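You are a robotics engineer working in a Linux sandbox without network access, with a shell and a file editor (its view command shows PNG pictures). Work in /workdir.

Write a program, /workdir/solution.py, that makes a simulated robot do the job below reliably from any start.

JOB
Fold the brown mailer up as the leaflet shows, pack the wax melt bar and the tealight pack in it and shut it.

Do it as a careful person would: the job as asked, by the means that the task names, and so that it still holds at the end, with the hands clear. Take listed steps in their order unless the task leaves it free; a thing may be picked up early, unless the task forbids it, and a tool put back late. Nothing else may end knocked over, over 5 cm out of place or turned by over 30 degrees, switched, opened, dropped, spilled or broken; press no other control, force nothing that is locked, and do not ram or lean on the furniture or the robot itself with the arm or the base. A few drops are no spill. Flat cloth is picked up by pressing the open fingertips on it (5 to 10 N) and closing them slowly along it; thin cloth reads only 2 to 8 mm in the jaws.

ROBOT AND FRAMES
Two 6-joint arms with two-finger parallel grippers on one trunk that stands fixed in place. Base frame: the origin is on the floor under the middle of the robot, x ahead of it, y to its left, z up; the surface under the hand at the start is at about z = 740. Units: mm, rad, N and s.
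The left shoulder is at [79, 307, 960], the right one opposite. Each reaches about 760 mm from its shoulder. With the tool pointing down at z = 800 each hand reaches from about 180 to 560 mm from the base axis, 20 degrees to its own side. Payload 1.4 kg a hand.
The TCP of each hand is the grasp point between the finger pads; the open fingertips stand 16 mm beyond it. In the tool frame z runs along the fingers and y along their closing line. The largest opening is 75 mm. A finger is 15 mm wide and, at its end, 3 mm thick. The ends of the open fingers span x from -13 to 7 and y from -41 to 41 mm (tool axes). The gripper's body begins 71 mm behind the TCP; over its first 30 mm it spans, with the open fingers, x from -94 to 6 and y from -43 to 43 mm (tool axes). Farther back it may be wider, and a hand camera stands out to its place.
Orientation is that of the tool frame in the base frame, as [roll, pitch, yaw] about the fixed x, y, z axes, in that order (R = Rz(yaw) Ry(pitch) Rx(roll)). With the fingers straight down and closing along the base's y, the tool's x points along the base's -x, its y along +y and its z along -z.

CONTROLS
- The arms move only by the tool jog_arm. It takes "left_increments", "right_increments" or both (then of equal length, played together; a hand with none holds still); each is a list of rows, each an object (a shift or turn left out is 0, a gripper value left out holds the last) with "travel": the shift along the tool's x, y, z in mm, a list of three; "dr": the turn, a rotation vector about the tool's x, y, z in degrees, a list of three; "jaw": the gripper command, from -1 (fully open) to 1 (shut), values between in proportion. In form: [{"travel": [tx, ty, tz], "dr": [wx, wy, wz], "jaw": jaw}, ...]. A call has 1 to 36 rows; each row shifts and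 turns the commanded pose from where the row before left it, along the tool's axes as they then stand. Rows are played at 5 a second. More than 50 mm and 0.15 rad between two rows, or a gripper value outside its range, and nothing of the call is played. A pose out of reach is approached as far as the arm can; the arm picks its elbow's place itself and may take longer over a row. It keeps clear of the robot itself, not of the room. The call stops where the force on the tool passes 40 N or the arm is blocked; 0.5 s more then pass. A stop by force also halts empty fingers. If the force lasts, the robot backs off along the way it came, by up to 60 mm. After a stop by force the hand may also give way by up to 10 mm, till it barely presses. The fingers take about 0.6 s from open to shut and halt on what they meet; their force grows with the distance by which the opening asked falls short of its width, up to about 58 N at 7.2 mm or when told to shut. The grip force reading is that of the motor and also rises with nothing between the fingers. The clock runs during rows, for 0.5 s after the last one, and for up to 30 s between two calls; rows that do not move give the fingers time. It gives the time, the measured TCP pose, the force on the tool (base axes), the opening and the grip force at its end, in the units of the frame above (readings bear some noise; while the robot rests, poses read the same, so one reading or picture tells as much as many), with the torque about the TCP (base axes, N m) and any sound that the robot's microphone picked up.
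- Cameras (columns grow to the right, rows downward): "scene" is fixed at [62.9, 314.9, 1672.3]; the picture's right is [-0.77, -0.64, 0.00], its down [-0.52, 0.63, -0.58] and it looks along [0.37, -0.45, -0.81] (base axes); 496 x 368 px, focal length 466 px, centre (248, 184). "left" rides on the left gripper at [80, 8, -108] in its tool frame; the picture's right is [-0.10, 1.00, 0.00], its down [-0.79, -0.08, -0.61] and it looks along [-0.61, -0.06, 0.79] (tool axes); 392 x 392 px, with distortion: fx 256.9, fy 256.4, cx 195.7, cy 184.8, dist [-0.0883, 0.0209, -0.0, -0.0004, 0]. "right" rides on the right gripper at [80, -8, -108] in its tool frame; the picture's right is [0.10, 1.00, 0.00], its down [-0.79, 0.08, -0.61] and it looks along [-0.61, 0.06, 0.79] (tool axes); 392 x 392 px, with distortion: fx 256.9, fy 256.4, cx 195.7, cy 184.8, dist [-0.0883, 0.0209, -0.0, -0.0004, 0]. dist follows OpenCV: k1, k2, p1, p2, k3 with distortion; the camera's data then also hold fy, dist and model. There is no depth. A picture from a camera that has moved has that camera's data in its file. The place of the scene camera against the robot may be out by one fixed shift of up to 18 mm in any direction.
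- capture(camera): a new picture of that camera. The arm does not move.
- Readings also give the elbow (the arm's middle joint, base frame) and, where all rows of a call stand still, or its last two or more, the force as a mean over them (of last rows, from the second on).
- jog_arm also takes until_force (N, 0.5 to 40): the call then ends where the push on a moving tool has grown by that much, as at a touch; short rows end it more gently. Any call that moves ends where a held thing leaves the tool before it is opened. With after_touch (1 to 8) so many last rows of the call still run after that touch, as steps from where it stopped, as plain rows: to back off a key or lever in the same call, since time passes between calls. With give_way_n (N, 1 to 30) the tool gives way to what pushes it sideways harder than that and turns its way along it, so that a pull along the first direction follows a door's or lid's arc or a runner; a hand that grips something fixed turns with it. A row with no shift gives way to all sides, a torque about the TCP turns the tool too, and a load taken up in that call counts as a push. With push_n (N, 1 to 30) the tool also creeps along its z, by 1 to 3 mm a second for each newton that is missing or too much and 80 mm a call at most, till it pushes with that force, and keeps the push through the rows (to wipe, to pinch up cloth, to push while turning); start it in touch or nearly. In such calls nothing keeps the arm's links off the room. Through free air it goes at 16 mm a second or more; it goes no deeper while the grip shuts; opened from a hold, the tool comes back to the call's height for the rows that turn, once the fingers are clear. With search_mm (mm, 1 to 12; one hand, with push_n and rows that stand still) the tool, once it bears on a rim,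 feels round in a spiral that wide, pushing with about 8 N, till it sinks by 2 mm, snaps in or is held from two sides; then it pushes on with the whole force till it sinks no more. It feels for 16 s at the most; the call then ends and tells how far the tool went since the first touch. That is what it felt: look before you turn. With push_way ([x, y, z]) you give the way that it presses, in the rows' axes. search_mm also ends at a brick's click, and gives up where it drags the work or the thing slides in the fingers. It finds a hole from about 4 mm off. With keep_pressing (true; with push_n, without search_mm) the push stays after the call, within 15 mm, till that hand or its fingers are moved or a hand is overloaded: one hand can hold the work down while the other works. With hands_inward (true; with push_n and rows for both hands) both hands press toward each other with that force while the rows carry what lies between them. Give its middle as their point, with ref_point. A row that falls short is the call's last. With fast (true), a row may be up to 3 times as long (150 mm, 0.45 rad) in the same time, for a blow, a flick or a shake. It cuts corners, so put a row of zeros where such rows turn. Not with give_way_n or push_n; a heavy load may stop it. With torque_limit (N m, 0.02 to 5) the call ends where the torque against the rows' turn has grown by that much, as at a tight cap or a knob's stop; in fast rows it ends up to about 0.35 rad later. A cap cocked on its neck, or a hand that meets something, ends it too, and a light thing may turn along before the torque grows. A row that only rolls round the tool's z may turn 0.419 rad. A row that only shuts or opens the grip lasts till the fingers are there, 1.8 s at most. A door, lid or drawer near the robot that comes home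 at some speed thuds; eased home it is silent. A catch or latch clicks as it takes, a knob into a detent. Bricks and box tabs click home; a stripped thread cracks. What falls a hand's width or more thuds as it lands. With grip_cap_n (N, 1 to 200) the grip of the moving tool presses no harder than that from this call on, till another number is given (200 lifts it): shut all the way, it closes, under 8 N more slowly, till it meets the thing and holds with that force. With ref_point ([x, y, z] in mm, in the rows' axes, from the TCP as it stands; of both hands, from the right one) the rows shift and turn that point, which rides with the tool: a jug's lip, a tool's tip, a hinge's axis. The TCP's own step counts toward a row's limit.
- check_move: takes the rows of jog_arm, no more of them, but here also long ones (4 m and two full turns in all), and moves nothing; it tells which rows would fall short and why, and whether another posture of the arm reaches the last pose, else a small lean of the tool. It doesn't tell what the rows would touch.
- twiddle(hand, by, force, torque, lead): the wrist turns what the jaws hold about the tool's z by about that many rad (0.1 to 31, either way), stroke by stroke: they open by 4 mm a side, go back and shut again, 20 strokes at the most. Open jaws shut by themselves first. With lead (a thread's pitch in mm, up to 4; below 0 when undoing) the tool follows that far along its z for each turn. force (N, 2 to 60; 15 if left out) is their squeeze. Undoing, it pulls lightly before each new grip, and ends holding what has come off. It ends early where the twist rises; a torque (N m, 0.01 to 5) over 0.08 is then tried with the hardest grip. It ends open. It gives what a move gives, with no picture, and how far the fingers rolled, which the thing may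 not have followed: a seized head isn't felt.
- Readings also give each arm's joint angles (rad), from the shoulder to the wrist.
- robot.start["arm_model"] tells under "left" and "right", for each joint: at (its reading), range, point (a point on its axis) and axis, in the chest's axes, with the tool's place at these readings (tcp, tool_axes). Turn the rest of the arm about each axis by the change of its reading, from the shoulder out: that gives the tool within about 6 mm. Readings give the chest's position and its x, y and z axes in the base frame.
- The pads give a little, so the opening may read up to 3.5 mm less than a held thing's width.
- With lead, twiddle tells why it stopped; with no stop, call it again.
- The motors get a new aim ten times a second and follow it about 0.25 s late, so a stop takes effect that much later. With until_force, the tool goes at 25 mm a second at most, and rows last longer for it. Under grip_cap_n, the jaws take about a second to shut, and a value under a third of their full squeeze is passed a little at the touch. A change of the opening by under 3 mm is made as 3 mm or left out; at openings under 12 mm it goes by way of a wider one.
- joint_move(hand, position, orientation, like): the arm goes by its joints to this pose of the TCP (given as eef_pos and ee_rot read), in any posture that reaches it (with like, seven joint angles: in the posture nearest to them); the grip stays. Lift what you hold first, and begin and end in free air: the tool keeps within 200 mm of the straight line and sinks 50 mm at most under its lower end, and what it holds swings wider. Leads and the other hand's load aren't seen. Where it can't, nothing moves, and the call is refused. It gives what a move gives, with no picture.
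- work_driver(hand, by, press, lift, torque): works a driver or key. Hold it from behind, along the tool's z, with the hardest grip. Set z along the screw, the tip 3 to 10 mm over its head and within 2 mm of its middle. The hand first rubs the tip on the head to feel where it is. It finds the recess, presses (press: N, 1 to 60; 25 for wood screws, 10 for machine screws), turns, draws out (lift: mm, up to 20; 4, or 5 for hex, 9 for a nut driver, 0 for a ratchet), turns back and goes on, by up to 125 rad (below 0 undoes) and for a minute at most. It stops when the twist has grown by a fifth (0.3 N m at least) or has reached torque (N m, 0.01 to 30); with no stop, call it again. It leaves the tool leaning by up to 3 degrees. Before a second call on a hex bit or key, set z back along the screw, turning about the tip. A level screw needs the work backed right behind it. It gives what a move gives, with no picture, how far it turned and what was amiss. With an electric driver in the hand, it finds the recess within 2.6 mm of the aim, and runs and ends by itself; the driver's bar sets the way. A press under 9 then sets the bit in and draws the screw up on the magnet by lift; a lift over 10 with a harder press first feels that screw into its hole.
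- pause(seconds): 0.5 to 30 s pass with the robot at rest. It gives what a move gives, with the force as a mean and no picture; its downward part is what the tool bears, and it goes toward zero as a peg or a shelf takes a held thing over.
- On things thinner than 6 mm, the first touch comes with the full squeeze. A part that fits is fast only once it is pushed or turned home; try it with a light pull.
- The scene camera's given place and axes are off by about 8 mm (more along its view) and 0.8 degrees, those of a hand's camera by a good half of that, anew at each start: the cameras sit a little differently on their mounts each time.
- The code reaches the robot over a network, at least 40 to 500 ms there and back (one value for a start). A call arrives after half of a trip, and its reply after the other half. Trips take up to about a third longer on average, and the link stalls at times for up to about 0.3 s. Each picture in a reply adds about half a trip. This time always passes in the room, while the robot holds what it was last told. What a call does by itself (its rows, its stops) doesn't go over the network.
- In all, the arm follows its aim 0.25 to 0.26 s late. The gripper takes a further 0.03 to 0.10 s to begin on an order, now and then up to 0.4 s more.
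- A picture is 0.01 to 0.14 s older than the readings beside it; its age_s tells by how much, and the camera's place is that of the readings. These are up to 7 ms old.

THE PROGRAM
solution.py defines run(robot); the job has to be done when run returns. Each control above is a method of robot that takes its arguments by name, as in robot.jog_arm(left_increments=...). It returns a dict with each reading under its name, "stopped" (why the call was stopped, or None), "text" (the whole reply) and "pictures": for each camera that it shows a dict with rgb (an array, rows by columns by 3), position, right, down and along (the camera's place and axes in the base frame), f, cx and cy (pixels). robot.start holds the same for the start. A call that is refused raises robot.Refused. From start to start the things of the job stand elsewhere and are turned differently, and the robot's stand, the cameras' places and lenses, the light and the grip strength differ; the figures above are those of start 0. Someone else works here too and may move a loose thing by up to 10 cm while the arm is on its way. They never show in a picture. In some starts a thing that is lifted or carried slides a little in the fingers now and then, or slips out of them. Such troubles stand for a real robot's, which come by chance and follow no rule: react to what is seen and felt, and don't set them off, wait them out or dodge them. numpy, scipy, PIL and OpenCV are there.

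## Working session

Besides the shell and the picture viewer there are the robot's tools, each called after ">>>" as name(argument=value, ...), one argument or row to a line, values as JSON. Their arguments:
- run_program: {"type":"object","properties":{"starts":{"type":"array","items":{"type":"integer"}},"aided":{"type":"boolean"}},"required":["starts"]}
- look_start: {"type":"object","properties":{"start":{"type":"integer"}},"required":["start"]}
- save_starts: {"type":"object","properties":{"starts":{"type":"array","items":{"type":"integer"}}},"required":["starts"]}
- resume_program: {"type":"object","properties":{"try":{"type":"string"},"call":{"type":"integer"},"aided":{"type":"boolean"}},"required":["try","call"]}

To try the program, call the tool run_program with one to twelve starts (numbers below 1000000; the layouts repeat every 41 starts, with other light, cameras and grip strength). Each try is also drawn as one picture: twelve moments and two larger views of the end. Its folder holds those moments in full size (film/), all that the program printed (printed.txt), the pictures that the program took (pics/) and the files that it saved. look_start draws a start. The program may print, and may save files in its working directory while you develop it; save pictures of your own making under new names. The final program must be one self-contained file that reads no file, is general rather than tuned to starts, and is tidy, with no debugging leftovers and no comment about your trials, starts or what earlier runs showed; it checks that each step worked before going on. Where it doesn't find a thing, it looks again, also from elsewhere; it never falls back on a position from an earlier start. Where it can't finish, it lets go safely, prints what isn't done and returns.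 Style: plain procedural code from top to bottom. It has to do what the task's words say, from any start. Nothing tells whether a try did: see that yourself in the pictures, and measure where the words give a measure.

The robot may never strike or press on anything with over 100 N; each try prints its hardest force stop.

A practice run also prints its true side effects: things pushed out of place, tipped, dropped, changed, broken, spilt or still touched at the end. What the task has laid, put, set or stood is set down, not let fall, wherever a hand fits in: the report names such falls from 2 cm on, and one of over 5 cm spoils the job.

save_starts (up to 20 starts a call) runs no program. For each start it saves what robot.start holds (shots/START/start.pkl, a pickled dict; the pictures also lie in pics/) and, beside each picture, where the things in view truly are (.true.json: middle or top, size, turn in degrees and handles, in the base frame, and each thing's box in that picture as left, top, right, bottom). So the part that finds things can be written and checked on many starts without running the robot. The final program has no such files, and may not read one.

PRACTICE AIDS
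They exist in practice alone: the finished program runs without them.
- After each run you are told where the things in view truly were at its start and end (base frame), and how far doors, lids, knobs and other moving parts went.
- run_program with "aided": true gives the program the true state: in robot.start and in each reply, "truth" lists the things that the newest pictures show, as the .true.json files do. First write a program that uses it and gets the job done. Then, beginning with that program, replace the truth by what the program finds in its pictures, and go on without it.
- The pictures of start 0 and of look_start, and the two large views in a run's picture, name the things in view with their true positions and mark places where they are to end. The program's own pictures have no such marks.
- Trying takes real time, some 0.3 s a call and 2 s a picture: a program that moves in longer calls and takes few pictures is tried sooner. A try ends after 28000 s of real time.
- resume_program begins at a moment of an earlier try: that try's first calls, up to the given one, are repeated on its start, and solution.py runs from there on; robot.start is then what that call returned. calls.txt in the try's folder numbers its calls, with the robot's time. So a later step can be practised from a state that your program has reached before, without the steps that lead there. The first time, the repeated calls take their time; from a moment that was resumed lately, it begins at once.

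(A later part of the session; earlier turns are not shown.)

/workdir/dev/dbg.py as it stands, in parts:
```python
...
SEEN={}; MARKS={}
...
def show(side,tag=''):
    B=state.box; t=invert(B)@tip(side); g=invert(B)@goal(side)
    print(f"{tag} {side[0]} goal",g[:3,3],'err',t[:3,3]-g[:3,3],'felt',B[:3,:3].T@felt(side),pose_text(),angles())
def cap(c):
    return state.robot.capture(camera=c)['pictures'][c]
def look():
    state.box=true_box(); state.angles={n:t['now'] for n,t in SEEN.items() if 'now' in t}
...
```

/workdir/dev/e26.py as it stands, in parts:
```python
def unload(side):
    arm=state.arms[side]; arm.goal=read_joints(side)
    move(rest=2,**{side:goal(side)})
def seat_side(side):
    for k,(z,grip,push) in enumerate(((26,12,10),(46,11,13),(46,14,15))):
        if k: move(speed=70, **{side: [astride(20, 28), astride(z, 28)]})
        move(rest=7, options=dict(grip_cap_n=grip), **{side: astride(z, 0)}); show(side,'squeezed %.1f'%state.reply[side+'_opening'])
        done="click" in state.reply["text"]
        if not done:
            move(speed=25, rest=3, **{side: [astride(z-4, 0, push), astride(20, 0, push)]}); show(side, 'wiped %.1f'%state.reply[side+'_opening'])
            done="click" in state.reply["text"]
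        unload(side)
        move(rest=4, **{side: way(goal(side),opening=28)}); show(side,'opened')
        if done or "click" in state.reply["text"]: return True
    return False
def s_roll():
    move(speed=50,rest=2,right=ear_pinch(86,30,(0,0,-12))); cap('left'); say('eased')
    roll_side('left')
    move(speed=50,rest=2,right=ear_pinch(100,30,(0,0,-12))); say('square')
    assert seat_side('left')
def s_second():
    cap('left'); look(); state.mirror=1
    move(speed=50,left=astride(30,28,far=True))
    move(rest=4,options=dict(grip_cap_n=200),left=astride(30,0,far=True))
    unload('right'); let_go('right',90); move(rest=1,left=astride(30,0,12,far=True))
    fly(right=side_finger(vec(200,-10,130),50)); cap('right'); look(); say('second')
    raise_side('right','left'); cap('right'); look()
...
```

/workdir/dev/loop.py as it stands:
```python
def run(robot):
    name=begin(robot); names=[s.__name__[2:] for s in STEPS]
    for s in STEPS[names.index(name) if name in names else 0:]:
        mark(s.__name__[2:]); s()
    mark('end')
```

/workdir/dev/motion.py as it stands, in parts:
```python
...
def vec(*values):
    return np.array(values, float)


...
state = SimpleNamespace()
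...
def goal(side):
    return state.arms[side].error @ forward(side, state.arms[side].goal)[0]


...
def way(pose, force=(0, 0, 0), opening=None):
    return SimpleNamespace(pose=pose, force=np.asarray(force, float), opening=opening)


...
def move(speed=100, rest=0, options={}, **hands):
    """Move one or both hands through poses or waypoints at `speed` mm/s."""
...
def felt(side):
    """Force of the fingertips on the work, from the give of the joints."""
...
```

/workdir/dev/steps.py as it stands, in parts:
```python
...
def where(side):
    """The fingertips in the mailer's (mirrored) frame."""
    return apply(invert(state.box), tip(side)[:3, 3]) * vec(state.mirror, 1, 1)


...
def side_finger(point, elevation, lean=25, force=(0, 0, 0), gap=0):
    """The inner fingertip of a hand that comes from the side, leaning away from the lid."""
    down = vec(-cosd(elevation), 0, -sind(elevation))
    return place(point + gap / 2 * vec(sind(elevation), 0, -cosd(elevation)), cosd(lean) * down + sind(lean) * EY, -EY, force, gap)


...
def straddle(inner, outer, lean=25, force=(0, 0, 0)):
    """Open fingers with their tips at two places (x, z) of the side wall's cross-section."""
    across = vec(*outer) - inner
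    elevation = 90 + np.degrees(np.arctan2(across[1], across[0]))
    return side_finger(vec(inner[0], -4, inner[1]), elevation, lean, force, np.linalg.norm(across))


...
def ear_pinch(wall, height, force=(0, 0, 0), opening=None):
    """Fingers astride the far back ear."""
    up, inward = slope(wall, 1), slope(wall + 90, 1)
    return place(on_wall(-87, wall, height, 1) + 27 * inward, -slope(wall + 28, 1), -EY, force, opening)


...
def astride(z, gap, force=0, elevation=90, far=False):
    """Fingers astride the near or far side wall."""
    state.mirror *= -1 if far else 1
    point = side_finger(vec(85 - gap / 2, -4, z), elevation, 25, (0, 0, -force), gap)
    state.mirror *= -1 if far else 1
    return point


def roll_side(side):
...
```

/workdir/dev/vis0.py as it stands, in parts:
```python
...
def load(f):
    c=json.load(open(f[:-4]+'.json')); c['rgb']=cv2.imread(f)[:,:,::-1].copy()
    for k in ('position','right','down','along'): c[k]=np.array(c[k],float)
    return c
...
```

>>> resume_program(
  try="058_start35",
  call=169,
  aided=true,
)

```text
start 35: the program crashed; ended at 402 s after 22 calls; force stops 0; side effects: order box right back ear is still touched; order box left inner is still touched; picture: runs/059_start35/film.png
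truly, at the start (base frame, mm): brown mailer middle [486.0, 11.0, 741.0], turned -92.0 degrees; wax melt bar middle [470.0, 294.0, 749.0], turned -107.0 degrees; brown mailer inside top [490.0, 10.0, 743.0], turned -92.0 degrees; tealight pack middle [482.0, -339.0, 749.0], turned -95.0 degrees; brown mailer left front ear middle [407.0, 120.0, 741.0], turned to -0.0 degrees (shut 90.0, open 0.0); brown mailer front wall middle [403.0, 13.0, 741.0], turned to 0.0 degrees (shut 90.0, open 0.0); brown mailer left outer wall middle [489.0, 130.0, 741.0], turned to -0.0 degrees (shut 90.0, open 0.0); brown mailer left wall top middle [490.0, 165.0, 741.0], turned to -0.0 degrees (shut 90.0, open 0.0); brown mailer left inner wall middle [491.0, 199.0, 741.0], turned to -0.0 degrees (shut 90.0, open 0.0); brown mailer right front ear middle [401.0, -95.0, 741.0], turned to -0.0 degrees (shut 90.0, open 0.0); brown mailer left back ear middle [570.0, 116.0, 741.0], turned to 0.0 degrees (shut 90.0, open 0.0); brown mailer back wall middle [569.0, 8.0, 741.0], turned to -0.0 degrees (shut 90.0, open 0.0); brown mailer right outer wall middle [482.0, -109.0, 741.0], turned to -0.0 degrees (shut 90.0, open 0.0); brown mailer right wall top middle [481.0, -144.0, 741.0], turned to -0.0 degrees (shut 90.0, open 0.0); brown mailer right back ear middle [564.0, -99.0, 741.0], turned to 0.0 degrees (shut 90.0, open 0.0); brown mailer right inner wall middle [480.0, -178.0, 741.0], turned to -0.0 degrees (shut 90.0, open 0.0)
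truly, at the end (base frame, mm): brown mailer middle [433.0, -56.0, 741.0], turned -81.0 degrees; wax melt bar middle [463.0, 216.0, 749.0], turned -106.0 degrees; brown mailer left inner wall middle [422.0, 17.0, 779.0], turned to 105.5 degrees (shut 90.0, open 0.0); brown mailer left outer wall middle [420.0, 32.0, 773.0], turned to 88.9 degrees (shut 90.0, open 0.0); brown mailer right back ear middle [473.0, -135.0, 771.0], turned to 90.4 degrees (shut 90.0, open 0.0); brown mailer left wall top middle [420.0, 30.0, 807.0], turned to 56.3 degrees (shut 90.0, open 0.0); brown mailer left front ear middle [389.0, 24.0, 774.0], turned to 89.3 degrees (shut 90.0, open 0.0); brown mailer right front ear middle [414.0, -146.0, 774.0], turned to 86.2 degrees (shut 90.0, open 0.0); brown mailer right outer wall middle [451.0, -174.0, 742.0], turned to 0.2 degrees (shut 90.0, open 0.0); brown mailer right wall top middle [456.0, -209.0, 742.0], turned to 0.0 degrees (shut 90.0, open 0.0); brown mailer right lid wing middle [515.0, -145.0, 851.0], turned to 0.2 degrees (shut 90.0, open 0.0); brown mailer back wall middle [483.0, -48.0, 773.0], turned to 91.2 degrees (shut 90.0, open 0.0); brown mailer front wall middle [379.0, -64.0, 773.0], turned to 84.2 degrees (shut 90.0, open 0.0); brown mailer left lid wing middle [485.0, 53.0, 851.0], turned to -1.4 degrees (shut 90.0, open 0.0); brown mailer right inner wall middle [461.0, -242.0, 742.0], turned to -0.0 degrees (shut 90.0, open 0.0); brown mailer lid middle [500.0, -46.0, 851.0], turned to -21.7 degrees (shut 90.0, open 0.0)
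truly, parts that move: brown mailer left front ear turns from 90 (shut) to 0 (open) degrees: -0 at the start, -10.1 to 142.3 on the way, 89.3 at the end; brown mailer front wall turns from 90 (shut) to 0 (open) degrees: 0 at the start, 0 to 92.8 on the way, 84.2 at the end; brown mailer left outer wall turns from 90 (shut) to 0 (open) degrees: -0 at the start, -0 to 95.2 on the way, 88.9 at the end; brown mailer left wall top turns from 90 (shut) to 0 (open) degrees: -0 at the start, -0 to 66.3 on the way, 56.3 at the end; brown mailer left inner wall turns from 90 (shut) to 0 (open) degrees: -0 at the start, -0 to 120.9 on the way, 105.5 at the end; brown mailer right front ear turns from 90 (shut) to 0 (open) degrees: -0 at the start, -8 to 150.1 on the way, 86.2 at the end; brown mailer left back ear turns from 90 (shut) to 0 (open) degrees: 0 at the start, -4.5 to 133.9 on the way, 89.4 at the end; brown mailer back wall turns from 90 (shut) to 0 (open) degrees: -0 at the start, -0 to 91.9 on the way, 91.2 at the end
eased [438 -54 742 y-81 t0] bw=77 fw=85 lbe=79 lfe=84 liw=2 llw=-4 low=47 lt=4 l=-22 rbe=91 rfe=86 tf=64
over l goal [-81.  -4.  75.] err [-0.3  1.6  4.3] felt [ 5.3  3.  -3.2] [436 -56 742 y-80 t0] lbe=90 lfe=90 liw=14 llw=-2 low=90 lt=18
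level l goal [-66.  -4.  54.] err [0.7 3.6 5.6] felt [ 2.8  1.6 -7.2] [437 -56 742 y-80 t0] liw=30 lt=52
65 l goal [-74.5  -4.   13.5] err [-0.1  5.1  8.9] felt [ 0.6  0.3 -3.6] [436 -56 741 y-80 t0] liw=92 low=89 lt=64
square [435 -56 741 y-81 t0] bw=91
squeezed 9.9 l goal [-85.  -4.  26.] err [-2.1  6.   0.7] felt [-0.9 -1.3  2.2] [434 -56 741 y-81 t0] liw=114
wiped 9.7 l goal [-85.  -4.  20.] err [-2.5  4.7  3.6] felt [  0.3   1.4 -14.8] [434 -56 741 y-81 t0] lt=66
opened l goal [-87.5   0.7  23.6] err [1.6 1.8 2.4] felt [-0.   2.1 -4.8] [434 -56 741 y-81 t0] liw=105 lt=61
squeezed 9.0 l goal [-85.  -4.  46.] err [ 0.1  1.2 -0.8] felt [-0.  -1.7  3.8] [434 -56 742 y-81 t0] liw=120 low=90 lt=58
wiped 9.7 l goal [-85.  -4.  20.] err [-0.9  0.6  6.4] felt [  2.    1.9 -20.6] [433 -56 741 y-81 t0] liw=114 lt=66
opened l goal [-85.9  -3.4  26.4] err [0.7 2.9 0.3] felt [ 1.2  0.5 -4.4] [433 -56 741 y-81 t0] liw=108 lt=58
squeezed 9.7 l goal [-85.  -4.  46.] err [-0.5  1.7 -0.4] felt [-0.1 -1.7  3.9] [433 -56 742 y-81 t0] liw=121
wiped 10.1 l goal [-85.  -4.  20.] err [-1.9  1.3  5.1] felt [  1.8   1.6 -21.7] [433 -56 741 y-81 t0] liw=117 lt=63
opened l goal [-86.9  -2.7  25.1] err [5.  3.7 0.3] felt [ 0.3  0.3 -3.3] [433 -56 741 y-81 t0] liw=106 low=89 lt=56
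Traceback (most recent call last):
  File "solution.py", line 848, in run
    mark(s.__name__[2:]); s()
                          ~^^
  File "solution.py", line 830, in s_roll
    assert seat_side('left')
           ~~~~~~~~~^^^^^^^^
AssertionError
```

```bash
cd /workdir/runs; for r in 04[3-9]* 05[0-2]*; do echo == $r; grep -E "^(over|level|65|shut|wiped|SOUND|seat|press|squ)" $r/printed.txt | sed -E 's/goal \[[^]]*\] //; s/\[[0-9 -]+y-?[0-9]+ t[0-9]+\]//' | cut -c1-200 | python3 -c "
import sys,re
for l in sys.stdin:
    k=re.findall(r'\b(?:[lr](?:t|iw|ow)|[fb]w)=-?\d+',l); print('  ',l.split(' err')[0][:22].strip(),' '.join(k))" | head -14; done
```

```text
== 043_start35
   over l bw=93 fw=85 liw=-8 low=74 lt=-7 row=1
   level l bw=92 fw=85 liw=10 low=60 lt=9 row=1
   shut l bw=92 fw=85 liw=14 low=59 lt=5 row=1
== 044_start35
   over l bw=91 fw=85 liw=13 low=90 lt=24 row=1
   level l bw=91 fw=85 liw=12 low=90 lt=67 row=1
   shut l bw=91 fw=86 liw=66 low=89 lt=96
== 045_start35
   over l bw=91 fw=85 liw=13 low=90 lt=24 row=1
   level l bw=91 fw=85 liw=12 low=90 lt=68 row=1
   65 l bw=91 fw=86 liw=53 low=90 lt=98
   shut l bw=91 fw=86 liw=109 low=90 lt=71
== 046_start35
== 047_start35
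   SOUND heard: click 
== 048_start35
   over r bw=90 fw=89 liw=98 low=90 lt=82
   level r bw=90 fw=89 liw=98 low=90 lt=82
   65 r bw=90 fw=89 liw=98 low=90 lt=82
   shut r bw=90 fw=89 liw=98 low=90 lt=82
== 049_start35
   over r bw=89 fw=89 liw=98 low=90 lt=83 riw=12 row=90 rt=32
   level r bw=89 fw=89 liw=98 low=90 lt=83 riw=10 row=90 rt=84
   65 r bw=89 fw=89 liw=98 low=90 lt=83 riw=56 row=90 rt=99
   shut r bw=89 fw=89 liw=98 low=90 lt=83 riw=112 row=90 rt=68
== 050_start35
== 051_start35
   SOUND heard: click 
== 052_start35
   wiped r bw=89 fw=89 liw=98 low=90 lt=83 riw=105 row=90 rt=75
   SOUND heard: click 
   wiped r bw=89 fw=89 liw=98 low=90 lt=83 riw=99 row=90 rt=81
   seated  bw=89? fw=89 l bw=89 fw=89 liw=98 low=90 lt=83 riw=99 row=90 rt=81
   over r bw=89 fw=89 liw=97 low=90 lt=82 riw=98 row=90 rt=81
   over l bw=90 fw=89 liw=97 low=90 lt=82 riw=98 row=90 rt=81
```

```bash
cd /workdir/dev; ls ../runs/059_start35/pics ../runs/045_start35/pics | grep png; python3 - <<'P'
import json,glob,pickle
for r in ['045_start35','058_start35','059_start35']:
    m=pickle.load(open(f'../runs/{r}/marks.pkl','rb'))
    for k,b in m.items():
        n,c,s,seen=pickle.loads(b)
        print(r,k,c,{''.join(w[0] for w in n.replace('wall top','top').split()):t['now'] for n,t in seen.items() if 'now' in t and n.startswith(('left','front','back','lid'))})
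P
```

```text
216_left.png
223_left.png
231_left.png
235_right.png
236_left.png
210_left.png
213_left.png
218_left.png
045_start35 roll2 172 {'lfe': 87.0, 'fw': 84.8, 'low': 46.0, 'lt': 1.7, 'liw': 1.3, 'lbe': 86.5, 'bw': 90.8, 'llw': 0.1, 'l': -18.4}
045_start35 open 186 {'lfe': 89.9, 'fw': 85.5, 'low': 90.4, 'lt': 71.1, 'liw': 109.1, 'lbe': 89.9, 'bw': 91.3, 'llw': 0.1, 'l': -18.4}
045_start35 end 190 {'lfe': 89.5, 'fw': 85.2, 'low': 89.8, 'lt': 69.7, 'liw': 108.4, 'lbe': 89.5, 'bw': 91.1, 'llw': 0.1, 'l': -18.4}
058_start35 turn 96 {'lfe': -8.0, 'fw': 84.6, 'low': 0.0, 'lt': 0.1, 'liw': -0.0, 'lbe': 0.1, 'bw': 58.7, 'llw': 0.1, 'l': -0.5}
058_start35 ears 111 {'lfe': -8.0, 'fw': 78.6, 'low': 0.0, 'lt': 0.1, 'liw': -0.0, 'lbe': 0.1, 'bw': 52.3, 'llw': 0.1, 'l': 0.2}
058_start35 swap 125 {'lfe': -7.9, 'fw': 79.2, 'low': 0.0, 'lt': 0.1, 'liw': -0.0, 'lbe': 0.1, 'bw': 46.4, 'llw': 0.1, 'l': 0.2}
058_start35 ears2 132 {'lfe': -7.9, 'fw': 74.5, 'low': 0.2, 'lt': 0.0, 'liw': -0.0, 'lbe': 0.1, 'bw': 46.3, 'llw': 0.1, 'l': 0.2}
058_start35 raise 146 {'lfe': 83.7, 'fw': 73.4, 'low': 0.5, 'lt': 0.0, 'liw': -0.0, 'lbe': 78.5, 'bw': 48.5, 'llw': 0.1, 'l': 0.1}
058_start35 square 158 {'lfe': 83.7, 'fw': 85.5, 'low': 47.5, 'lt': 4.1, 'liw': 2.5, 'lbe': 78.5, 'bw': 48.6, 'llw': 0.1, 'l': 0.1}
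058_start35 roll 169 {'lfe': 83.6, 'fw': 85.3, 'low': 47.7, 'lt': 4.0, 'liw': 2.4, 'lbe': 87.5, 'bw': 91.9, 'llw': -4.1, 'l': -21.8}
058_start35 second 183 {'lfe': 90.0, 'fw': 84.4, 'low': 90.4, 'lt': 59.8, 'liw': 119.6, 'lbe': 90.0, 'bw': 91.4, 'llw': -1.5, 'l': -21.8}
058_start35 roll2 198 {'lfe': 89.9, 'fw': 84.4, 'low': 90.4, 'lt': 61.6, 'liw': 118.1, 'lbe': 89.8, 'bw': 89.8, 'llw': -1.4, 'l': -21.7}
058_start35 pack 210 {'lfe': 89.5, 'fw': 87.9, 'low': 90.0, 'lt': 53.1, 'liw': 119.6, 'lbe': 89.5, 'bw': 89.5, 'llw': -1.4, 'l': -21.5}
058_start35 end 232 {'lfe': 83.7, 'fw': 85.9, 'low': 52.7, 'lt': 32.6, 'liw': 73.0, 'lbe': 85.4, 'bw': 88.7, 'llw': -1.3, 'l': -23.4}
059_start35 roll 169 {'lfe': 83.6, 'fw': 85.3, 'low': 47.7, 'lt': 4.0, 'liw': 2.4, 'lbe': 87.5, 'bw': 91.9, 'llw': -4.1, 'l': -21.8}
```

```bash
cd /workdir/dev; cat > e27.py <<'P'
def wall(tag): print(tag,' '.join('%s=%.1f'%(k,SEEN[n]['now']) for k,n in dict(fw='front wall',bw='back wall',ow='left outer wall',t='left wall top',iw='left inner wall',fe='left front ear',be='left back ear').items()))
def s_roll():
    move(speed=50,rest=2,right=ear_pinch(96,30,(0,0,-12))); cap('left'); look(); wall('eased')
    side='left'
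    move(speed=60, **{side: [side_finger(vec(130, 0, 48), 35), side_finger(vec(102, 0, 48), 35)]})
    move(speed=80, **{side: [side_finger(vec(108, 0, 70), 35, gap=20), side_finger(vec(112, 0, 100), 35, gap=60), straddle((60, 106), (102, 44))]}); wall('over')
    for a,b,f in (((48,88),(99,41),0.5),((36,70),(96,38),1),((37,56),(94,33),1.5),((38,42),(93,28),2),((50,22),(92,17),2)):
        move(speed=50, **{side: [straddle(a,b, force=(0, 0, -f))]}); wall(str(a)); cap('left')
    move(speed=40,left=straddle((58,14),(91,13))); wall('65')
    seat_side('left')
STEPS=[s_roll]
P
./b.sh -r 058 roll motion.py dbg.py steps.py main.py e26.py e27.py loop.py
```

```text
resume 058_start35 call 169
```

>>> resume_program(
  try="058_start35",
  call=169,
  aided=true,
)

```text
start 35: the program ran to its end; ended at 402 s after 29 calls; force stops 0; side effects: order box right back ear is still touched; order box left inner is still touched; picture: runs/060_start35/film.png
truly, at the start (base frame, mm): brown mailer middle [486.0, 11.0, 741.0], turned -92.0 degrees; wax melt bar middle [470.0, 294.0, 749.0], turned -107.0 degrees; brown mailer inside top [490.0, 10.0, 743.0], turned -92.0 degrees; tealight pack middle [482.0, -339.0, 749.0], turned -95.0 degrees; brown mailer left front ear middle [407.0, 120.0, 741.0], turned to -0.0 degrees (shut 90.0, open 0.0); brown mailer front wall middle [403.0, 13.0, 741.0], turned to 0.0 degrees (shut 90.0, open 0.0); brown mailer left outer wall middle [489.0, 130.0, 741.0], turned to -0.0 degrees (shut 90.0, open 0.0); brown mailer left wall top middle [490.0, 165.0, 741.0], turned to -0.0 degrees (shut 90.0, open 0.0); brown mailer left inner wall middle [491.0, 199.0, 741.0], turned to -0.0 degrees (shut 90.0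, open 0.0); brown mailer right front ear middle [401.0, -95.0, 741.0], turned to -0.0 degrees (shut 90.0, open 0.0); brown mailer left back ear middle [570.0, 116.0, 741.0], turned to 0.0 degrees (shut 90.0, open 0.0); brown mailer back wall middle [569.0, 8.0, 741.0], turned to -0.0 degrees (shut 90.0, open 0.0); brown mailer right outer wall middle [482.0, -109.0, 741.0], turned to -0.0 degrees (shut 90.0, open 0.0); brown mailer right wall top middle [481.0, -144.0, 741.0], turned to -0.0 degrees (shut 90.0, open 0.0); brown mailer right back ear middle [564.0, -99.0, 741.0], turned to 0.0 degrees (shut 90.0, open 0.0); brown mailer right inner wall middle [480.0, -178.0, 741.0], turned to -0.0 degrees (shut 90.0, open 0.0)
truly, at the end (base frame, mm): brown mailer middle [435.0, -56.0, 741.0], turned -81.0 degrees; wax melt bar middle [463.0, 216.0, 749.0], turned -106.0 degrees; brown mailer left wall top middle [421.0, 29.0, 805.0], turned to 88.3 degrees (shut 90.0, open 0.0); brown mailer right back ear middle [479.0, -134.0, 773.0], turned to 91.6 degrees (shut 90.0, open 0.0); brown mailer left inner wall middle [425.0, 8.0, 781.0], turned to 55.5 degrees (shut 90.0, open 0.0); brown mailer left outer wall middle [421.0, 32.0, 773.0], turned to 88.1 degrees (shut 90.0, open 0.0); brown mailer left front ear middle [391.0, 23.0, 773.0], turned to 89.2 degrees (shut 90.0, open 0.0); brown mailer right front ear middle [418.0, -147.0, 773.0], turned to 86.2 degrees (shut 90.0, open 0.0); brown mailer right outer wall middle [455.0, -175.0, 742.0], turned to 0.2 degrees (shut 90.0, open 0.0); brown mailer right wall top middle [460.0, -209.0, 742.0], turned to 0.0 degrees (shut 90.0, open 0.0); brown mailer right lid wing middle [526.0, -143.0, 850.0], turned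 to 0.2 degrees (shut 90.0, open 0.0); brown mailer back wall middle [488.0, -48.0, 773.0], turned to 86.7 degrees (shut 90.0, open 0.0); brown mailer left lid wing middle [495.0, 55.0, 849.0], turned to -1.4 degrees (shut 90.0, open 0.0); brown mailer front wall middle [382.0, -65.0, 773.0], turned to 85.2 degrees (shut 90.0, open 0.0); brown mailer right inner wall middle [466.0, -243.0, 742.0], turned to -0.0 degrees (shut 90.0, open 0.0); brown mailer lid middle [511.0, -44.0, 850.0], turned to -21.7 degrees (shut 90.0, open 0.0)
truly, parts that move: brown mailer left front ear turns from 90 (shut) to 0 (open) degrees: -0 at the start, -0 to 90.1 on the way, 89.2 at the end; brown mailer front wall turns from 90 (shut) to 0 (open) degrees: 0 at the start, 0 to 85.4 on the way, 85.2 at the end; brown mailer left outer wall turns from 90 (shut) to 0 (open) degrees: -0 at the start, -0 to 90.4 on the way, 88.1 at the end; brown mailer left wall top turns from 90 (shut) to 0 (open) degrees: -0 at the start, -0 to 97 on the way, 88.3 at the end; brown mailer left inner wall turns from 90 (shut) to 0 (open) degrees: -0 at the start, -0 to 69.4 on the way, 55.5 at the end; brown mailer right front ear turns from 90 (shut) to 0 (open) degrees: -0 at the start, -0 to 86.2 on the way, 86.2 at the end; brown mailer left back ear turns from 90 (shut) to 0 (open) degrees: 0 at the start, 0 to 90 on the way, 89.2 at the end; brown mailer back wall turns from 90 (shut) to 0 (open) degrees: -0 at the start, -0 to 91.9 on the way, 86.7 at the end
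eased fw=85.2 bw=86.7 ow=47.5 t=4.0 iw=2.4 fe=83.6 be=87.5
over fw=85.2 bw=86.6 ow=90.4 t=17.7 iw=14.0 fe=90.1 be=90.0
(48, 88) fw=85.2 bw=86.6 ow=90.4 t=42.2 iw=14.8 fe=90.0 be=90.0
(36, 70) fw=85.2 bw=86.6 ow=90.4 t=64.9 iw=14.5 fe=90.0 be=90.0
(37, 56) fw=84.3 bw=86.6 ow=90.4 t=82.3 iw=13.5 fe=90.0 be=90.0
(38, 42) fw=84.3 bw=86.6 ow=90.4 t=94.1 iw=17.2 fe=90.0 be=90.0
(50, 22) fw=84.8 bw=86.6 ow=90.3 t=95.8 iw=42.7 fe=89.8 be=89.8
65 fw=85.2 bw=86.6 ow=90.3 t=97.0 iw=53.1 fe=89.8 be=89.8
squeezed 22.1 l goal [-85.  -4.  26.] err [3.7 4.4 0.6] felt [-2.2 -1.4  3.3] [436 -56 742 y-81 t0] bw=87 fw=85 lbe=89 lfe=89 liw=66 llw=-2 low=89 lt=96 l=-22 rbe=91 rfe=86 tf=64
wiped 21.4 l goal [-85.  -4.  20.] err [3.4 2.9 4.2] felt [  0.    2.  -15.1] [436 -56 741 y-81 t0] liw=69 lt=93
opened l goal [-81.6  -1.1  24.2] err [1.8 2.8 1.7] felt [-0.1  1.6 -4. ] [436 -56 741 y-82 t0] liw=64
squeezed 15.5 l goal [-85.  -4.  46.] err [1.2 4.5 0.9] felt [-1.1 -1.   3.5] [436 -56 742 y-81 t0] liw=68
wiped 16.2 l goal [-85.  -4.  20.] err [ 0.8  2.9 20. ] felt [  2.4   4.9 -25.7] [436 -56 741 y-81 t0] lt=95
opened l goal [-84.2  -1.1  40. ] err [1.8 1.9 3.1] felt [ 0.3  2.1 -5.2] [436 -56 741 y-81 t0] liw=58 lt=92
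squeezed 15.1 l goal [-85.  -4.  46.] err [1.8 3.5 1.7] felt [-0.8 -1.5  3.6] [435 -56 742 y-81 t0] liw=68 lt=94
wiped 15.1 l goal [-85.  -4.  20.] err [-0.  -0.  19.5] felt [  2.9   4.2 -28. ] [435 -56 741 y-81 t0] 
opened l goal [-85.   -4.   39.5] err [4.3 4.8 4.7] felt [ 0.5  0.9 -5.4] [435 -56 741 y-81 t0] liw=56 lt=88
```

```bash
cd /workdir/dev; python3 - <<'P'
s=open('e26.py').read()
a=s.index('def seat_side'); b=s.index('def s_second')
s=s[:a]+'''def seat_side(side):
    move(speed=30, rest=5, options=dict(grip_cap_n=40), **{side: astride(17, 0)}); show(side,'shut %.1f'%state.reply[side+'_opening'])
    for grip,push in ((11,13),(12,14),(10,12),(13,15)):
        if "click" in state.reply["text"]: break
        unload(side)
        move(rest=2, **{side: way(goal(side),opening=24)})
        move(speed=70, **{side: astride(46, 24)}); show(side,'opened')
        move(rest=7, options=dict(grip_cap_n=grip), **{side: astride(46, 0)}); show(side,'squeezed %.1f'%state.reply[side+'_opening'])
        if "click" in state.reply["text"]: break
        move(speed=25, rest=3, **{side: [astride(42, 0, push), astride(20, 0, push)]}); show(side, 'wiped %.1f'%state.reply[side+'_opening'])
    done="click" in state.reply["text"]
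    unload(side)
    move(rest=3, **{side: way(goal(side),opening=28)}); show(side,'opened')
    return done
def s_roll():
    move(speed=50,rest=2,right=ear_pinch(96,30,(0,0,-12))); cap('left'); look()
    roll_side('left')
    assert seat_side('left')
'''+s[b:]
open('e26.py','w').write(s)
P
./b.sh -r 058 roll motion.py dbg.py steps.py main.py e26.py loop.py
```

```text
resume 058_start35 call 169
```

>>> resume_program(
  try="058_start35",
  call=169,
  aided=true,
)

```text
start 35: the program crashed; ended at 415 s after 30 calls; force stops 0; side effects: order box right back ear is still touched; order box left inner is still touched; picture: runs/061_start35/film.png
truly, at the start (base frame, mm): brown mailer middle [486.0, 11.0, 741.0], turned -92.0 degrees; wax melt bar middle [470.0, 294.0, 749.0], turned -107.0 degrees; brown mailer inside top [490.0, 10.0, 743.0], turned -92.0 degrees; tealight pack middle [482.0, -339.0, 749.0], turned -95.0 degrees; brown mailer left front ear middle [407.0, 120.0, 741.0], turned to -0.0 degrees (shut 90.0, open 0.0); brown mailer front wall middle [403.0, 13.0, 741.0], turned to 0.0 degrees (shut 90.0, open 0.0); brown mailer left outer wall middle [489.0, 130.0, 741.0], turned to -0.0 degrees (shut 90.0, open 0.0); brown mailer left wall top middle [490.0, 165.0, 741.0], turned to -0.0 degrees (shut 90.0, open 0.0); brown mailer left inner wall middle [491.0, 199.0, 741.0], turned to -0.0 degrees (shut 90.0, open 0.0); brown mailer right front ear middle [401.0, -95.0, 741.0], turned to -0.0 degrees (shut 90.0, open 0.0); brown mailer left back ear middle [570.0, 116.0, 741.0], turned to 0.0 degrees (shut 90.0, open 0.0); brown mailer back wall middle [569.0, 8.0, 741.0], turned to -0.0 degrees (shut 90.0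, open 0.0); brown mailer right outer wall middle [482.0, -109.0, 741.0], turned to -0.0 degrees (shut 90.0, open 0.0); brown mailer right wall top middle [481.0, -144.0, 741.0], turned to -0.0 degrees (shut 90.0, open 0.0); brown mailer right back ear middle [564.0, -99.0, 741.0], turned to 0.0 degrees (shut 90.0, open 0.0); brown mailer right inner wall middle [480.0, -178.0, 741.0], turned to -0.0 degrees (shut 90.0, open 0.0)
truly, at the end (base frame, mm): brown mailer middle [435.0, -58.0, 741.0], turned -80.0 degrees; wax melt bar middle [463.0, 216.0, 749.0], turned -106.0 degrees; brown mailer left wall top middle [419.0, 28.0, 806.0], turned to 69.7 degrees (shut 90.0, open 0.0); brown mailer left inner wall middle [422.0, 12.0, 780.0], turned to 85.5 degrees (shut 90.0, open 0.0); brown mailer left outer wall middle [419.0, 30.0, 773.0], turned to 88.0 degrees (shut 90.0, open 0.0); brown mailer right back ear middle [479.0, -135.0, 773.0], turned to 92.6 degrees (shut 90.0, open 0.0); brown mailer left front ear middle [388.0, 21.0, 774.0], turned to 89.1 degrees (shut 90.0, open 0.0); brown mailer right front ear middle [418.0, -148.0, 774.0], turned to 86.2 degrees (shut 90.0, open 0.0); brown mailer right outer wall middle [456.0, -176.0, 742.0], turned to 0.2 degrees (shut 90.0, open 0.0); brown mailer right wall top middle [462.0, -210.0, 742.0], turned to 0.0 degrees (shut 90.0, open 0.0); brown mailer right lid wing middle [527.0, -143.0, 850.0], turned to 0.2 degrees (shut 90.0, open 0.0); brown mailer back wall middle [487.0, -48.0, 773.0], turned to 86.8 degrees (shut 90.0, open 0.0); brown mailer left lid wing middle [492.0, 54.0, 849.0], turned to -1.4 degrees (shut 90.0, open 0.0); brown mailer front wall middle [381.0, -67.0, 773.0], turned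 to 84.7 degrees (shut 90.0, open 0.0); brown mailer right inner wall middle [468.0, -244.0, 742.0], turned to -0.0 degrees (shut 90.0, open 0.0); brown mailer lid middle [509.0, -44.0, 850.0], turned to -21.7 degrees (shut 90.0, open 0.0)
truly, parts that move: brown mailer left front ear turns from 90 (shut) to 0 (open) degrees: -0 at the start, -0 to 90.1 on the way, 89.1 at the end; brown mailer front wall turns from 90 (shut) to 0 (open) degrees: 0 at the start, 0 to 85.3 on the way, 84.7 at the end; brown mailer left outer wall turns from 90 (shut) to 0 (open) degrees: -0 at the start, -0 to 90.4 on the way, 88 at the end; brown mailer left wall top turns from 90 (shut) to 0 (open) degrees: -0 at the start, -0 to 95.1 on the way, 69.7 at the end; brown mailer left inner wall turns from 90 (shut) to 0 (open) degrees: -0 at the start, -0 to 110.6 on the way, 85.5 at the end; brown mailer right front ear turns from 90 (shut) to 0 (open) degrees: -0 at the start, -0 to 86.2 on the way, 86.2 at the end; brown mailer left back ear turns from 90 (shut) to 0 (open) degrees: 0 at the start, 0 to 90 on the way, 89.2 at the end; brown mailer back wall turns from 90 (shut) to 0 (open) degrees: -0 at the start, -0 to 91.9 on the way, 86.8 at the end
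over l goal [-81.  -4.  75.] err [-1.4  4.2  4.6] felt [ 7.4  3.5 -4.5] [437 -55 742 y-82 t0] bw=87 fw=85 lbe=90 lfe=90 liw=14 llw=-2 low=90 lt=18 l=-22 rbe=90 rfe=86 tf=64
level l goal [-66.  -4.  54.] err [0.8 3.9 6.2] felt [ 3.3  1.8 -8. ] [437 -55 741 y-82 t0] lt=65
65 l goal [-74.5  -4.   13.5] err [0.2 4.7 9.4] felt [ 0.4  0.2 -3.4] [437 -55 741 y-82 t0] liw=58 lt=95
shut 8.4 l goal [-85.  -4.  17.] err [-0.4  5.7  6.7] felt [-0.8 -0.4 -0.8] [436 -56 741 y-82 t0] liw=111 lt=70
opened l goal [-85.  -4.  46.] err [ 4.6  3.8 -0.2] felt [-1.3 -2.2  4.5] [436 -56 742 y-81 t0] liw=84 low=88 lt=66
squeezed 10.9 l goal [-85.  -4.  46.] err [2.2 1.5 0.7] felt [-0.5 -1.2  3.2] [435 -57 742 y-81 t0] liw=102 low=90 lt=71 rbe=92
wiped 11.1 l goal [-85.  -4.  20.] err [ 1.9 -0.6 17.7] felt [  2.9   4.2 -25.8] [435 -57 741 y-81 t0] liw=104
opened l goal [-85.  -4.  46.] err [4.9 5.2 0.7] felt [-2.  -1.6  5.2] [435 -57 742 y-81 t0] liw=82 low=87 lt=67
squeezed 11.3 l goal [-85.  -4.  46.] err [1.1 5.4 1.5] felt [-1.2 -1.3  4.3] [435 -57 742 y-81 t0] liw=101 low=90 lt=72
wiped 12.4 l goal [-85.  -4.  20.] err [ 0.7  5.  14.5] felt [  1.6   3.4 -23.4] [435 -57 741 y-81 t0] 
opened l goal [-85.  -4.  46.] err [ 5.2  5.4 -1.6] felt [-1.2 -2.3  4.6] [435 -57 742 y-81 t0] liw=83 low=88 lt=68
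squeezed 11.8 l goal [-85.  -4.  46.] err [ 2.2  2.4 -0. ] felt [-0.4 -1.3  3.3] [434 -58 742 y-80 t0] liw=100 low=90 lt=72
wiped 12.4 l goal [-85.  -4.  20.] err [ 2.6  0.8 14.2] felt [  2.4   3.3 -22.9] [434 -58 741 y-80 t0] liw=102
opened l goal [-85.  -4.  46.] err [5.  6.1 1.6] felt [-1.4 -1.4  4.2] [434 -58 742 y-80 t0] liw=82 low=87 lt=67
squeezed 12.0 l goal [-85.  -4.  46.] err [1.6 6.2 2.4] felt [-0.8 -1.3  3.6] [434 -58 742 y-80 t0] liw=99 low=90 lt=72
wiped 12.8 l goal [-85.  -4.  20.] err [ 1.4  5.4 15.4] felt [  1.7   3.  -24.2] [434 -58 741 y-80 t0] 
opened l goal [-83.6   1.4  35.4] err [2.  4.5 2.1] felt [-0.2  0.5 -3.3] [435 -58 741 y-80 t0] liw=86 low=88 lt=70
Traceback (most recent call last):
  File "solution.py", line 849, in run
    mark(s.__name__[2:]); s()
                          ~^^
  File "solution.py", line 831, in s_roll
    assert seat_side('left')
           ~~~~~~~~~^^^^^^^^
AssertionError
```

```bash
cd /workdir/dev; python3 - <<'P'
s=open('e26.py').read()
a=s.index('def seat_side'); b=s.index('def s_roll')
s=s[:a]+'''def wall(side,tag): print(tag,'%.1f'%state.reply[side+'_opening'],'z%.0f f%.0f'%(where(side)[2],felt(side)[2]),' '.join('%s=%.1f'%(k,SEEN[n]['now']) for k,n in dict(fw='front wall',bw='back wall',ow=side+' outer wall',t=side+' wall top',iw=side+' inner wall').items()))
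def seat_side(side):
    move(speed=30, rest=5, options=dict(grip_cap_n=40), **{side: astride(17, 0)}); wall(side,'shut')
    for grip,push in ((9,10),(12,13),(16,16),(7,8)):
        if "click" in state.reply["text"]: break
        unload(side)
        move(rest=2, **{side: astride(24,20)}); wall(side,'opened')
        move(rest=6, options=dict(grip_cap_n=grip), **{side: astride(24, 0)}); wall(side,'squeezed')
        if "click" in state.reply["text"]: break
        move(rest=4, **{side: [astride(24, 0, push*k) for k in (0.4,0.7,1)]}); wall(side, 'pressed')
    done="click" in state.reply["text"]
    unload(side)
    move(rest=3, **{side: way(goal(side),opening=28)}); wall(side,'opened')
    return done
'''+s[b:]
open('e26.py','w').write(s)
P
./b.sh -r 058 roll motion.py dbg.py steps.py main.py e26.py loop.py
```

```text
resume 058_start35 call 169
```

>>> resume_program(
  try="058_start35",
  call=169,
  aided=true,
)

```text
start 35: the program crashed; ended at 404 s after 26 calls; force stops 0; side effects: order box right back ear is still touched; order box left inner is still touched; picture: runs/062_start35/film.png
truly, at the start (base frame, mm): brown mailer middle [486.0, 11.0, 741.0], turned -92.0 degrees; wax melt bar middle [470.0, 294.0, 749.0], turned -107.0 degrees; brown mailer inside top [490.0, 10.0, 743.0], turned -92.0 degrees; tealight pack middle [482.0, -339.0, 749.0], turned -95.0 degrees; brown mailer left front ear middle [407.0, 120.0, 741.0], turned to -0.0 degrees (shut 90.0, open 0.0); brown mailer front wall middle [403.0, 13.0, 741.0], turned to 0.0 degrees (shut 90.0, open 0.0); brown mailer left outer wall middle [489.0, 130.0, 741.0], turned to -0.0 degrees (shut 90.0, open 0.0); brown mailer left wall top middle [490.0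, 165.0, 741.0], turned to -0.0 degrees (shut 90.0, open 0.0); brown mailer left inner wall middle [491.0, 199.0, 741.0], turned to -0.0 degrees (shut 90.0, open 0.0); brown mailer right front ear middle [401.0, -95.0, 741.0], turned to -0.0 degrees (shut 90.0, open 0.0); brown mailer left back ear middle [570.0, 116.0, 741.0], turned to 0.0 degrees (shut 90.0, open 0.0); brown mailer back wall middle [569.0, 8.0, 741.0], turned to -0.0 degrees (shut 90.0, open 0.0); brown mailer right outer wall middle [482.0, -109.0, 741.0], turned to -0.0 degrees (shut 90.0, open 0.0); brown mailer right wall top middle [481.0, -144.0, 741.0], turned to -0.0 degrees (shut 90.0, open 0.0); brown mailer right back ear middle [564.0, -99.0, 741.0], turned to 0.0 degrees (shut 90.0, open 0.0); brown mailer right inner wall middle [480.0, -178.0, 741.0], turned to -0.0 degrees (shut 90.0, open 0.0)
truly, at the end (base frame, mm): brown mailer middle [436.0, -56.0, 741.0], turned -81.0 degrees; wax melt bar middle [463.0, 216.0, 749.0], turned -106.0 degrees; brown mailer left outer wall middle [422.0, 32.0, 773.0], turned to 88.9 degrees (shut 90.0, open 0.0); brown mailer left inner wall middle [424.0, 18.0, 777.0], turned to 98.4 degrees (shut 90.0, open 0.0); brown mailer left front ear middle [392.0, 23.0, 773.0], turned to 89.3 degrees (shut 90.0, open 0.0); brown mailer right back ear middle [479.0, -135.0, 773.0], turned to 91.4 degrees (shut 90.0, open 0.0); brown mailer left wall top middle [423.0, 29.0, 806.0], turned to 67.9 degrees (shut 90.0, open 0.0); brown mailer right front ear middle [418.0, -147.0, 773.0], turned to 86.2 degrees (shut 90.0, open 0.0); brown mailer right outer wall middle [454.0, -175.0, 742.0], turned to 0.2 degrees (shut 90.0, open 0.0); brown mailer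 right wall top middle [460.0, -209.0, 742.0], turned to 0.0 degrees (shut 90.0, open 0.0); brown mailer right lid wing middle [527.0, -144.0, 850.0], turned to 0.2 degrees (shut 90.0, open 0.0); brown mailer back wall middle [489.0, -48.0, 773.0], turned to 86.7 degrees (shut 90.0, open 0.0); brown mailer front wall middle [382.0, -65.0, 773.0], turned to 84.8 degrees (shut 90.0, open 0.0); brown mailer left lid wing middle [497.0, 54.0, 849.0], turned to -1.4 degrees (shut 90.0, open 0.0); brown mailer right inner wall middle [465.0, -243.0, 742.0], turned to -0.0 degrees (shut 90.0, open 0.0); brown mailer lid middle [511.0, -45.0, 850.0], turned to -21.7 degrees (shut 90.0, open 0.0)
truly, parts that move: brown mailer left front ear turns from 90 (shut) to 0 (open) degrees: -0 at the start, -0 to 90.1 on the way, 89.3 at the end; brown mailer front wall turns from 90 (shut) to 0 (open) degrees: 0 at the start, 0 to 85.3 on the way, 84.8 at the end; brown mailer left outer wall turns from 90 (shut) to 0 (open) degrees: -0 at the start, -0 to 90.4 on the way, 88.9 at the end; brown mailer left wall top turns from 90 (shut) to 0 (open) degrees: -0 at the start, -0 to 95.3 on the way, 67.9 at the end; brown mailer left inner wall turns from 90 (shut) to 0 (open) degrees: -0 at the start, -0 to 112.4 on the way, 98.4 at the end; brown mailer right front ear turns from 90 (shut) to 0 (open) degrees: -0 at the start, -0 to 86.2 on the way, 86.2 at the end; brown mailer left back ear turns from 90 (shut) to 0 (open) degrees: 0 at the start, 0 to 90 on the way, 89.3 at the end; brown mailer back wall turns from 90 (shut) to 0 (open) degrees: -0 at the start, -0 to 91.9 on the way, 86.7 at the end
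over l goal [-81.  -4.  75.] err [-1.6  3.5  3.9] felt [ 6.6  3.  -4. ] [437 -55 742 y-82 t0] bw=87 fw=85 lbe=90 lfe=90 liw=14 llw=-2 low=90 lt=18 l=-22 rbe=90 rfe=86 tf=64
level l goal [-66.  -4.  54.] err [0.7 4.1 6.2] felt [ 3.   1.6 -7.7] [437 -55 741 y-82 t0] lt=65
65 l goal [-74.5  -4.   13.5] err [0.2 4.6 9.3] felt [ 0.5  0.4 -3.9] [437 -55 741 y-82 t0] liw=58 lt=95
shut 8.6 z24 f-1 fw=84.9 bw=86.6 ow=90.0 t=68.2 iw=111.9
opened 19.5 z25 f2 fw=84.9 bw=86.6 ow=89.1 t=70.5 iw=98.7
squeezed 8.8 z25 f1 fw=84.9 bw=86.6 ow=89.9 t=70.0 iw=110.1
pressed 8.8 z23 f-8 fw=84.9 bw=86.6 ow=89.9 t=70.0 iw=110.1
opened 19.7 z26 f-0 fw=84.9 bw=86.6 ow=89.8 t=69.6 iw=109.0
squeezed 9.0 z27 f-0 fw=84.9 bw=86.6 ow=90.0 t=69.9 iw=110.1
pressed 9.0 z25 f-12 fw=84.9 bw=86.6 ow=90.0 t=70.0 iw=110.0
opened 19.9 z25 f1 fw=84.9 bw=86.6 ow=89.8 t=69.6 iw=109.2
squeezed 9.0 z25 f-0 fw=84.9 bw=86.6 ow=90.0 t=69.1 iw=110.9
pressed 9.0 z23 f-15 fw=84.9 bw=86.7 ow=89.9 t=69.9 iw=110.1
opened 19.9 z24 f4 fw=84.9 bw=86.7 ow=89.8 t=69.6 iw=109.1
squeezed 8.8 z25 f4 fw=84.8 bw=86.7 ow=90.0 t=67.6 iw=112.4
pressed 8.8 z24 f-4 fw=84.8 bw=86.7 ow=90.0 t=67.6 iw=112.3
opened 27.7 z25 f4 fw=84.8 bw=86.7 ow=88.9 t=67.9 iw=98.4
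Traceback (most recent call last):
  File "solution.py", line 849, in run
    mark(s.__name__[2:]); s()
                          ~^^
  File "solution.py", line 831, in s_roll
    assert seat_side('left')
           ~~~~~~~~~^^^^^^^^
AssertionError
```

```bash
cd /workdir/dev; python3 - <<'P'
s=open('e26.py').read()
a=s.index('def seat_side'); b=s.index('def s_roll')
s=s[:a]+'''def seat_side(side):
    move(speed=30, rest=5, options=dict(grip_cap_n=40), **{side: astride(17, 0)}); wall(side,'shut')
    for grip,push in ((8,10),(11,13),(6,8)):
        move(rest=2, **{side: astride(24,20)}); wall(side,'opened')
        move(rest=6, options=dict(grip_cap_n=10), **{side: astride(24, 0)}); wall(side,'squeezed')
        if "click" in state.reply["text"]: break
        move(rest=1, **{side: [astride(24, 0, k) for k in (5,10,10,0)]}); wall(side, 'pressed')
        if "click" in state.reply["text"]: break
        move(rest=2, **{side: astride(24,20)}); wall(side,'opened')
        move(speed=70, **{side: astride(50, 20)})
        move(rest=7, options=dict(grip_cap_n=grip), **{side: astride(50, 0)}); wall(side,'squeezed high')
        for z in (46,38,30,22):
            if "click" in state.reply["text"]: break
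            move(speed=25, **{side: astride(z, 0, push)}); wall(side, 'wiped')
        if "click" in state.reply["text"]: break
        unload(side)
    done="click" in state.reply["text"]
    unload(side)
    move(rest=3, **{side: way(goal(side),opening=28)}); wall(side,'opened')
    return done
'''+s[b:]
open('e26.py','w').write(s)
P
./b.sh -r 058 roll motion.py dbg.py steps.py main.py e26.py loop.py
```

```text
resume 058_start35 call 169
```

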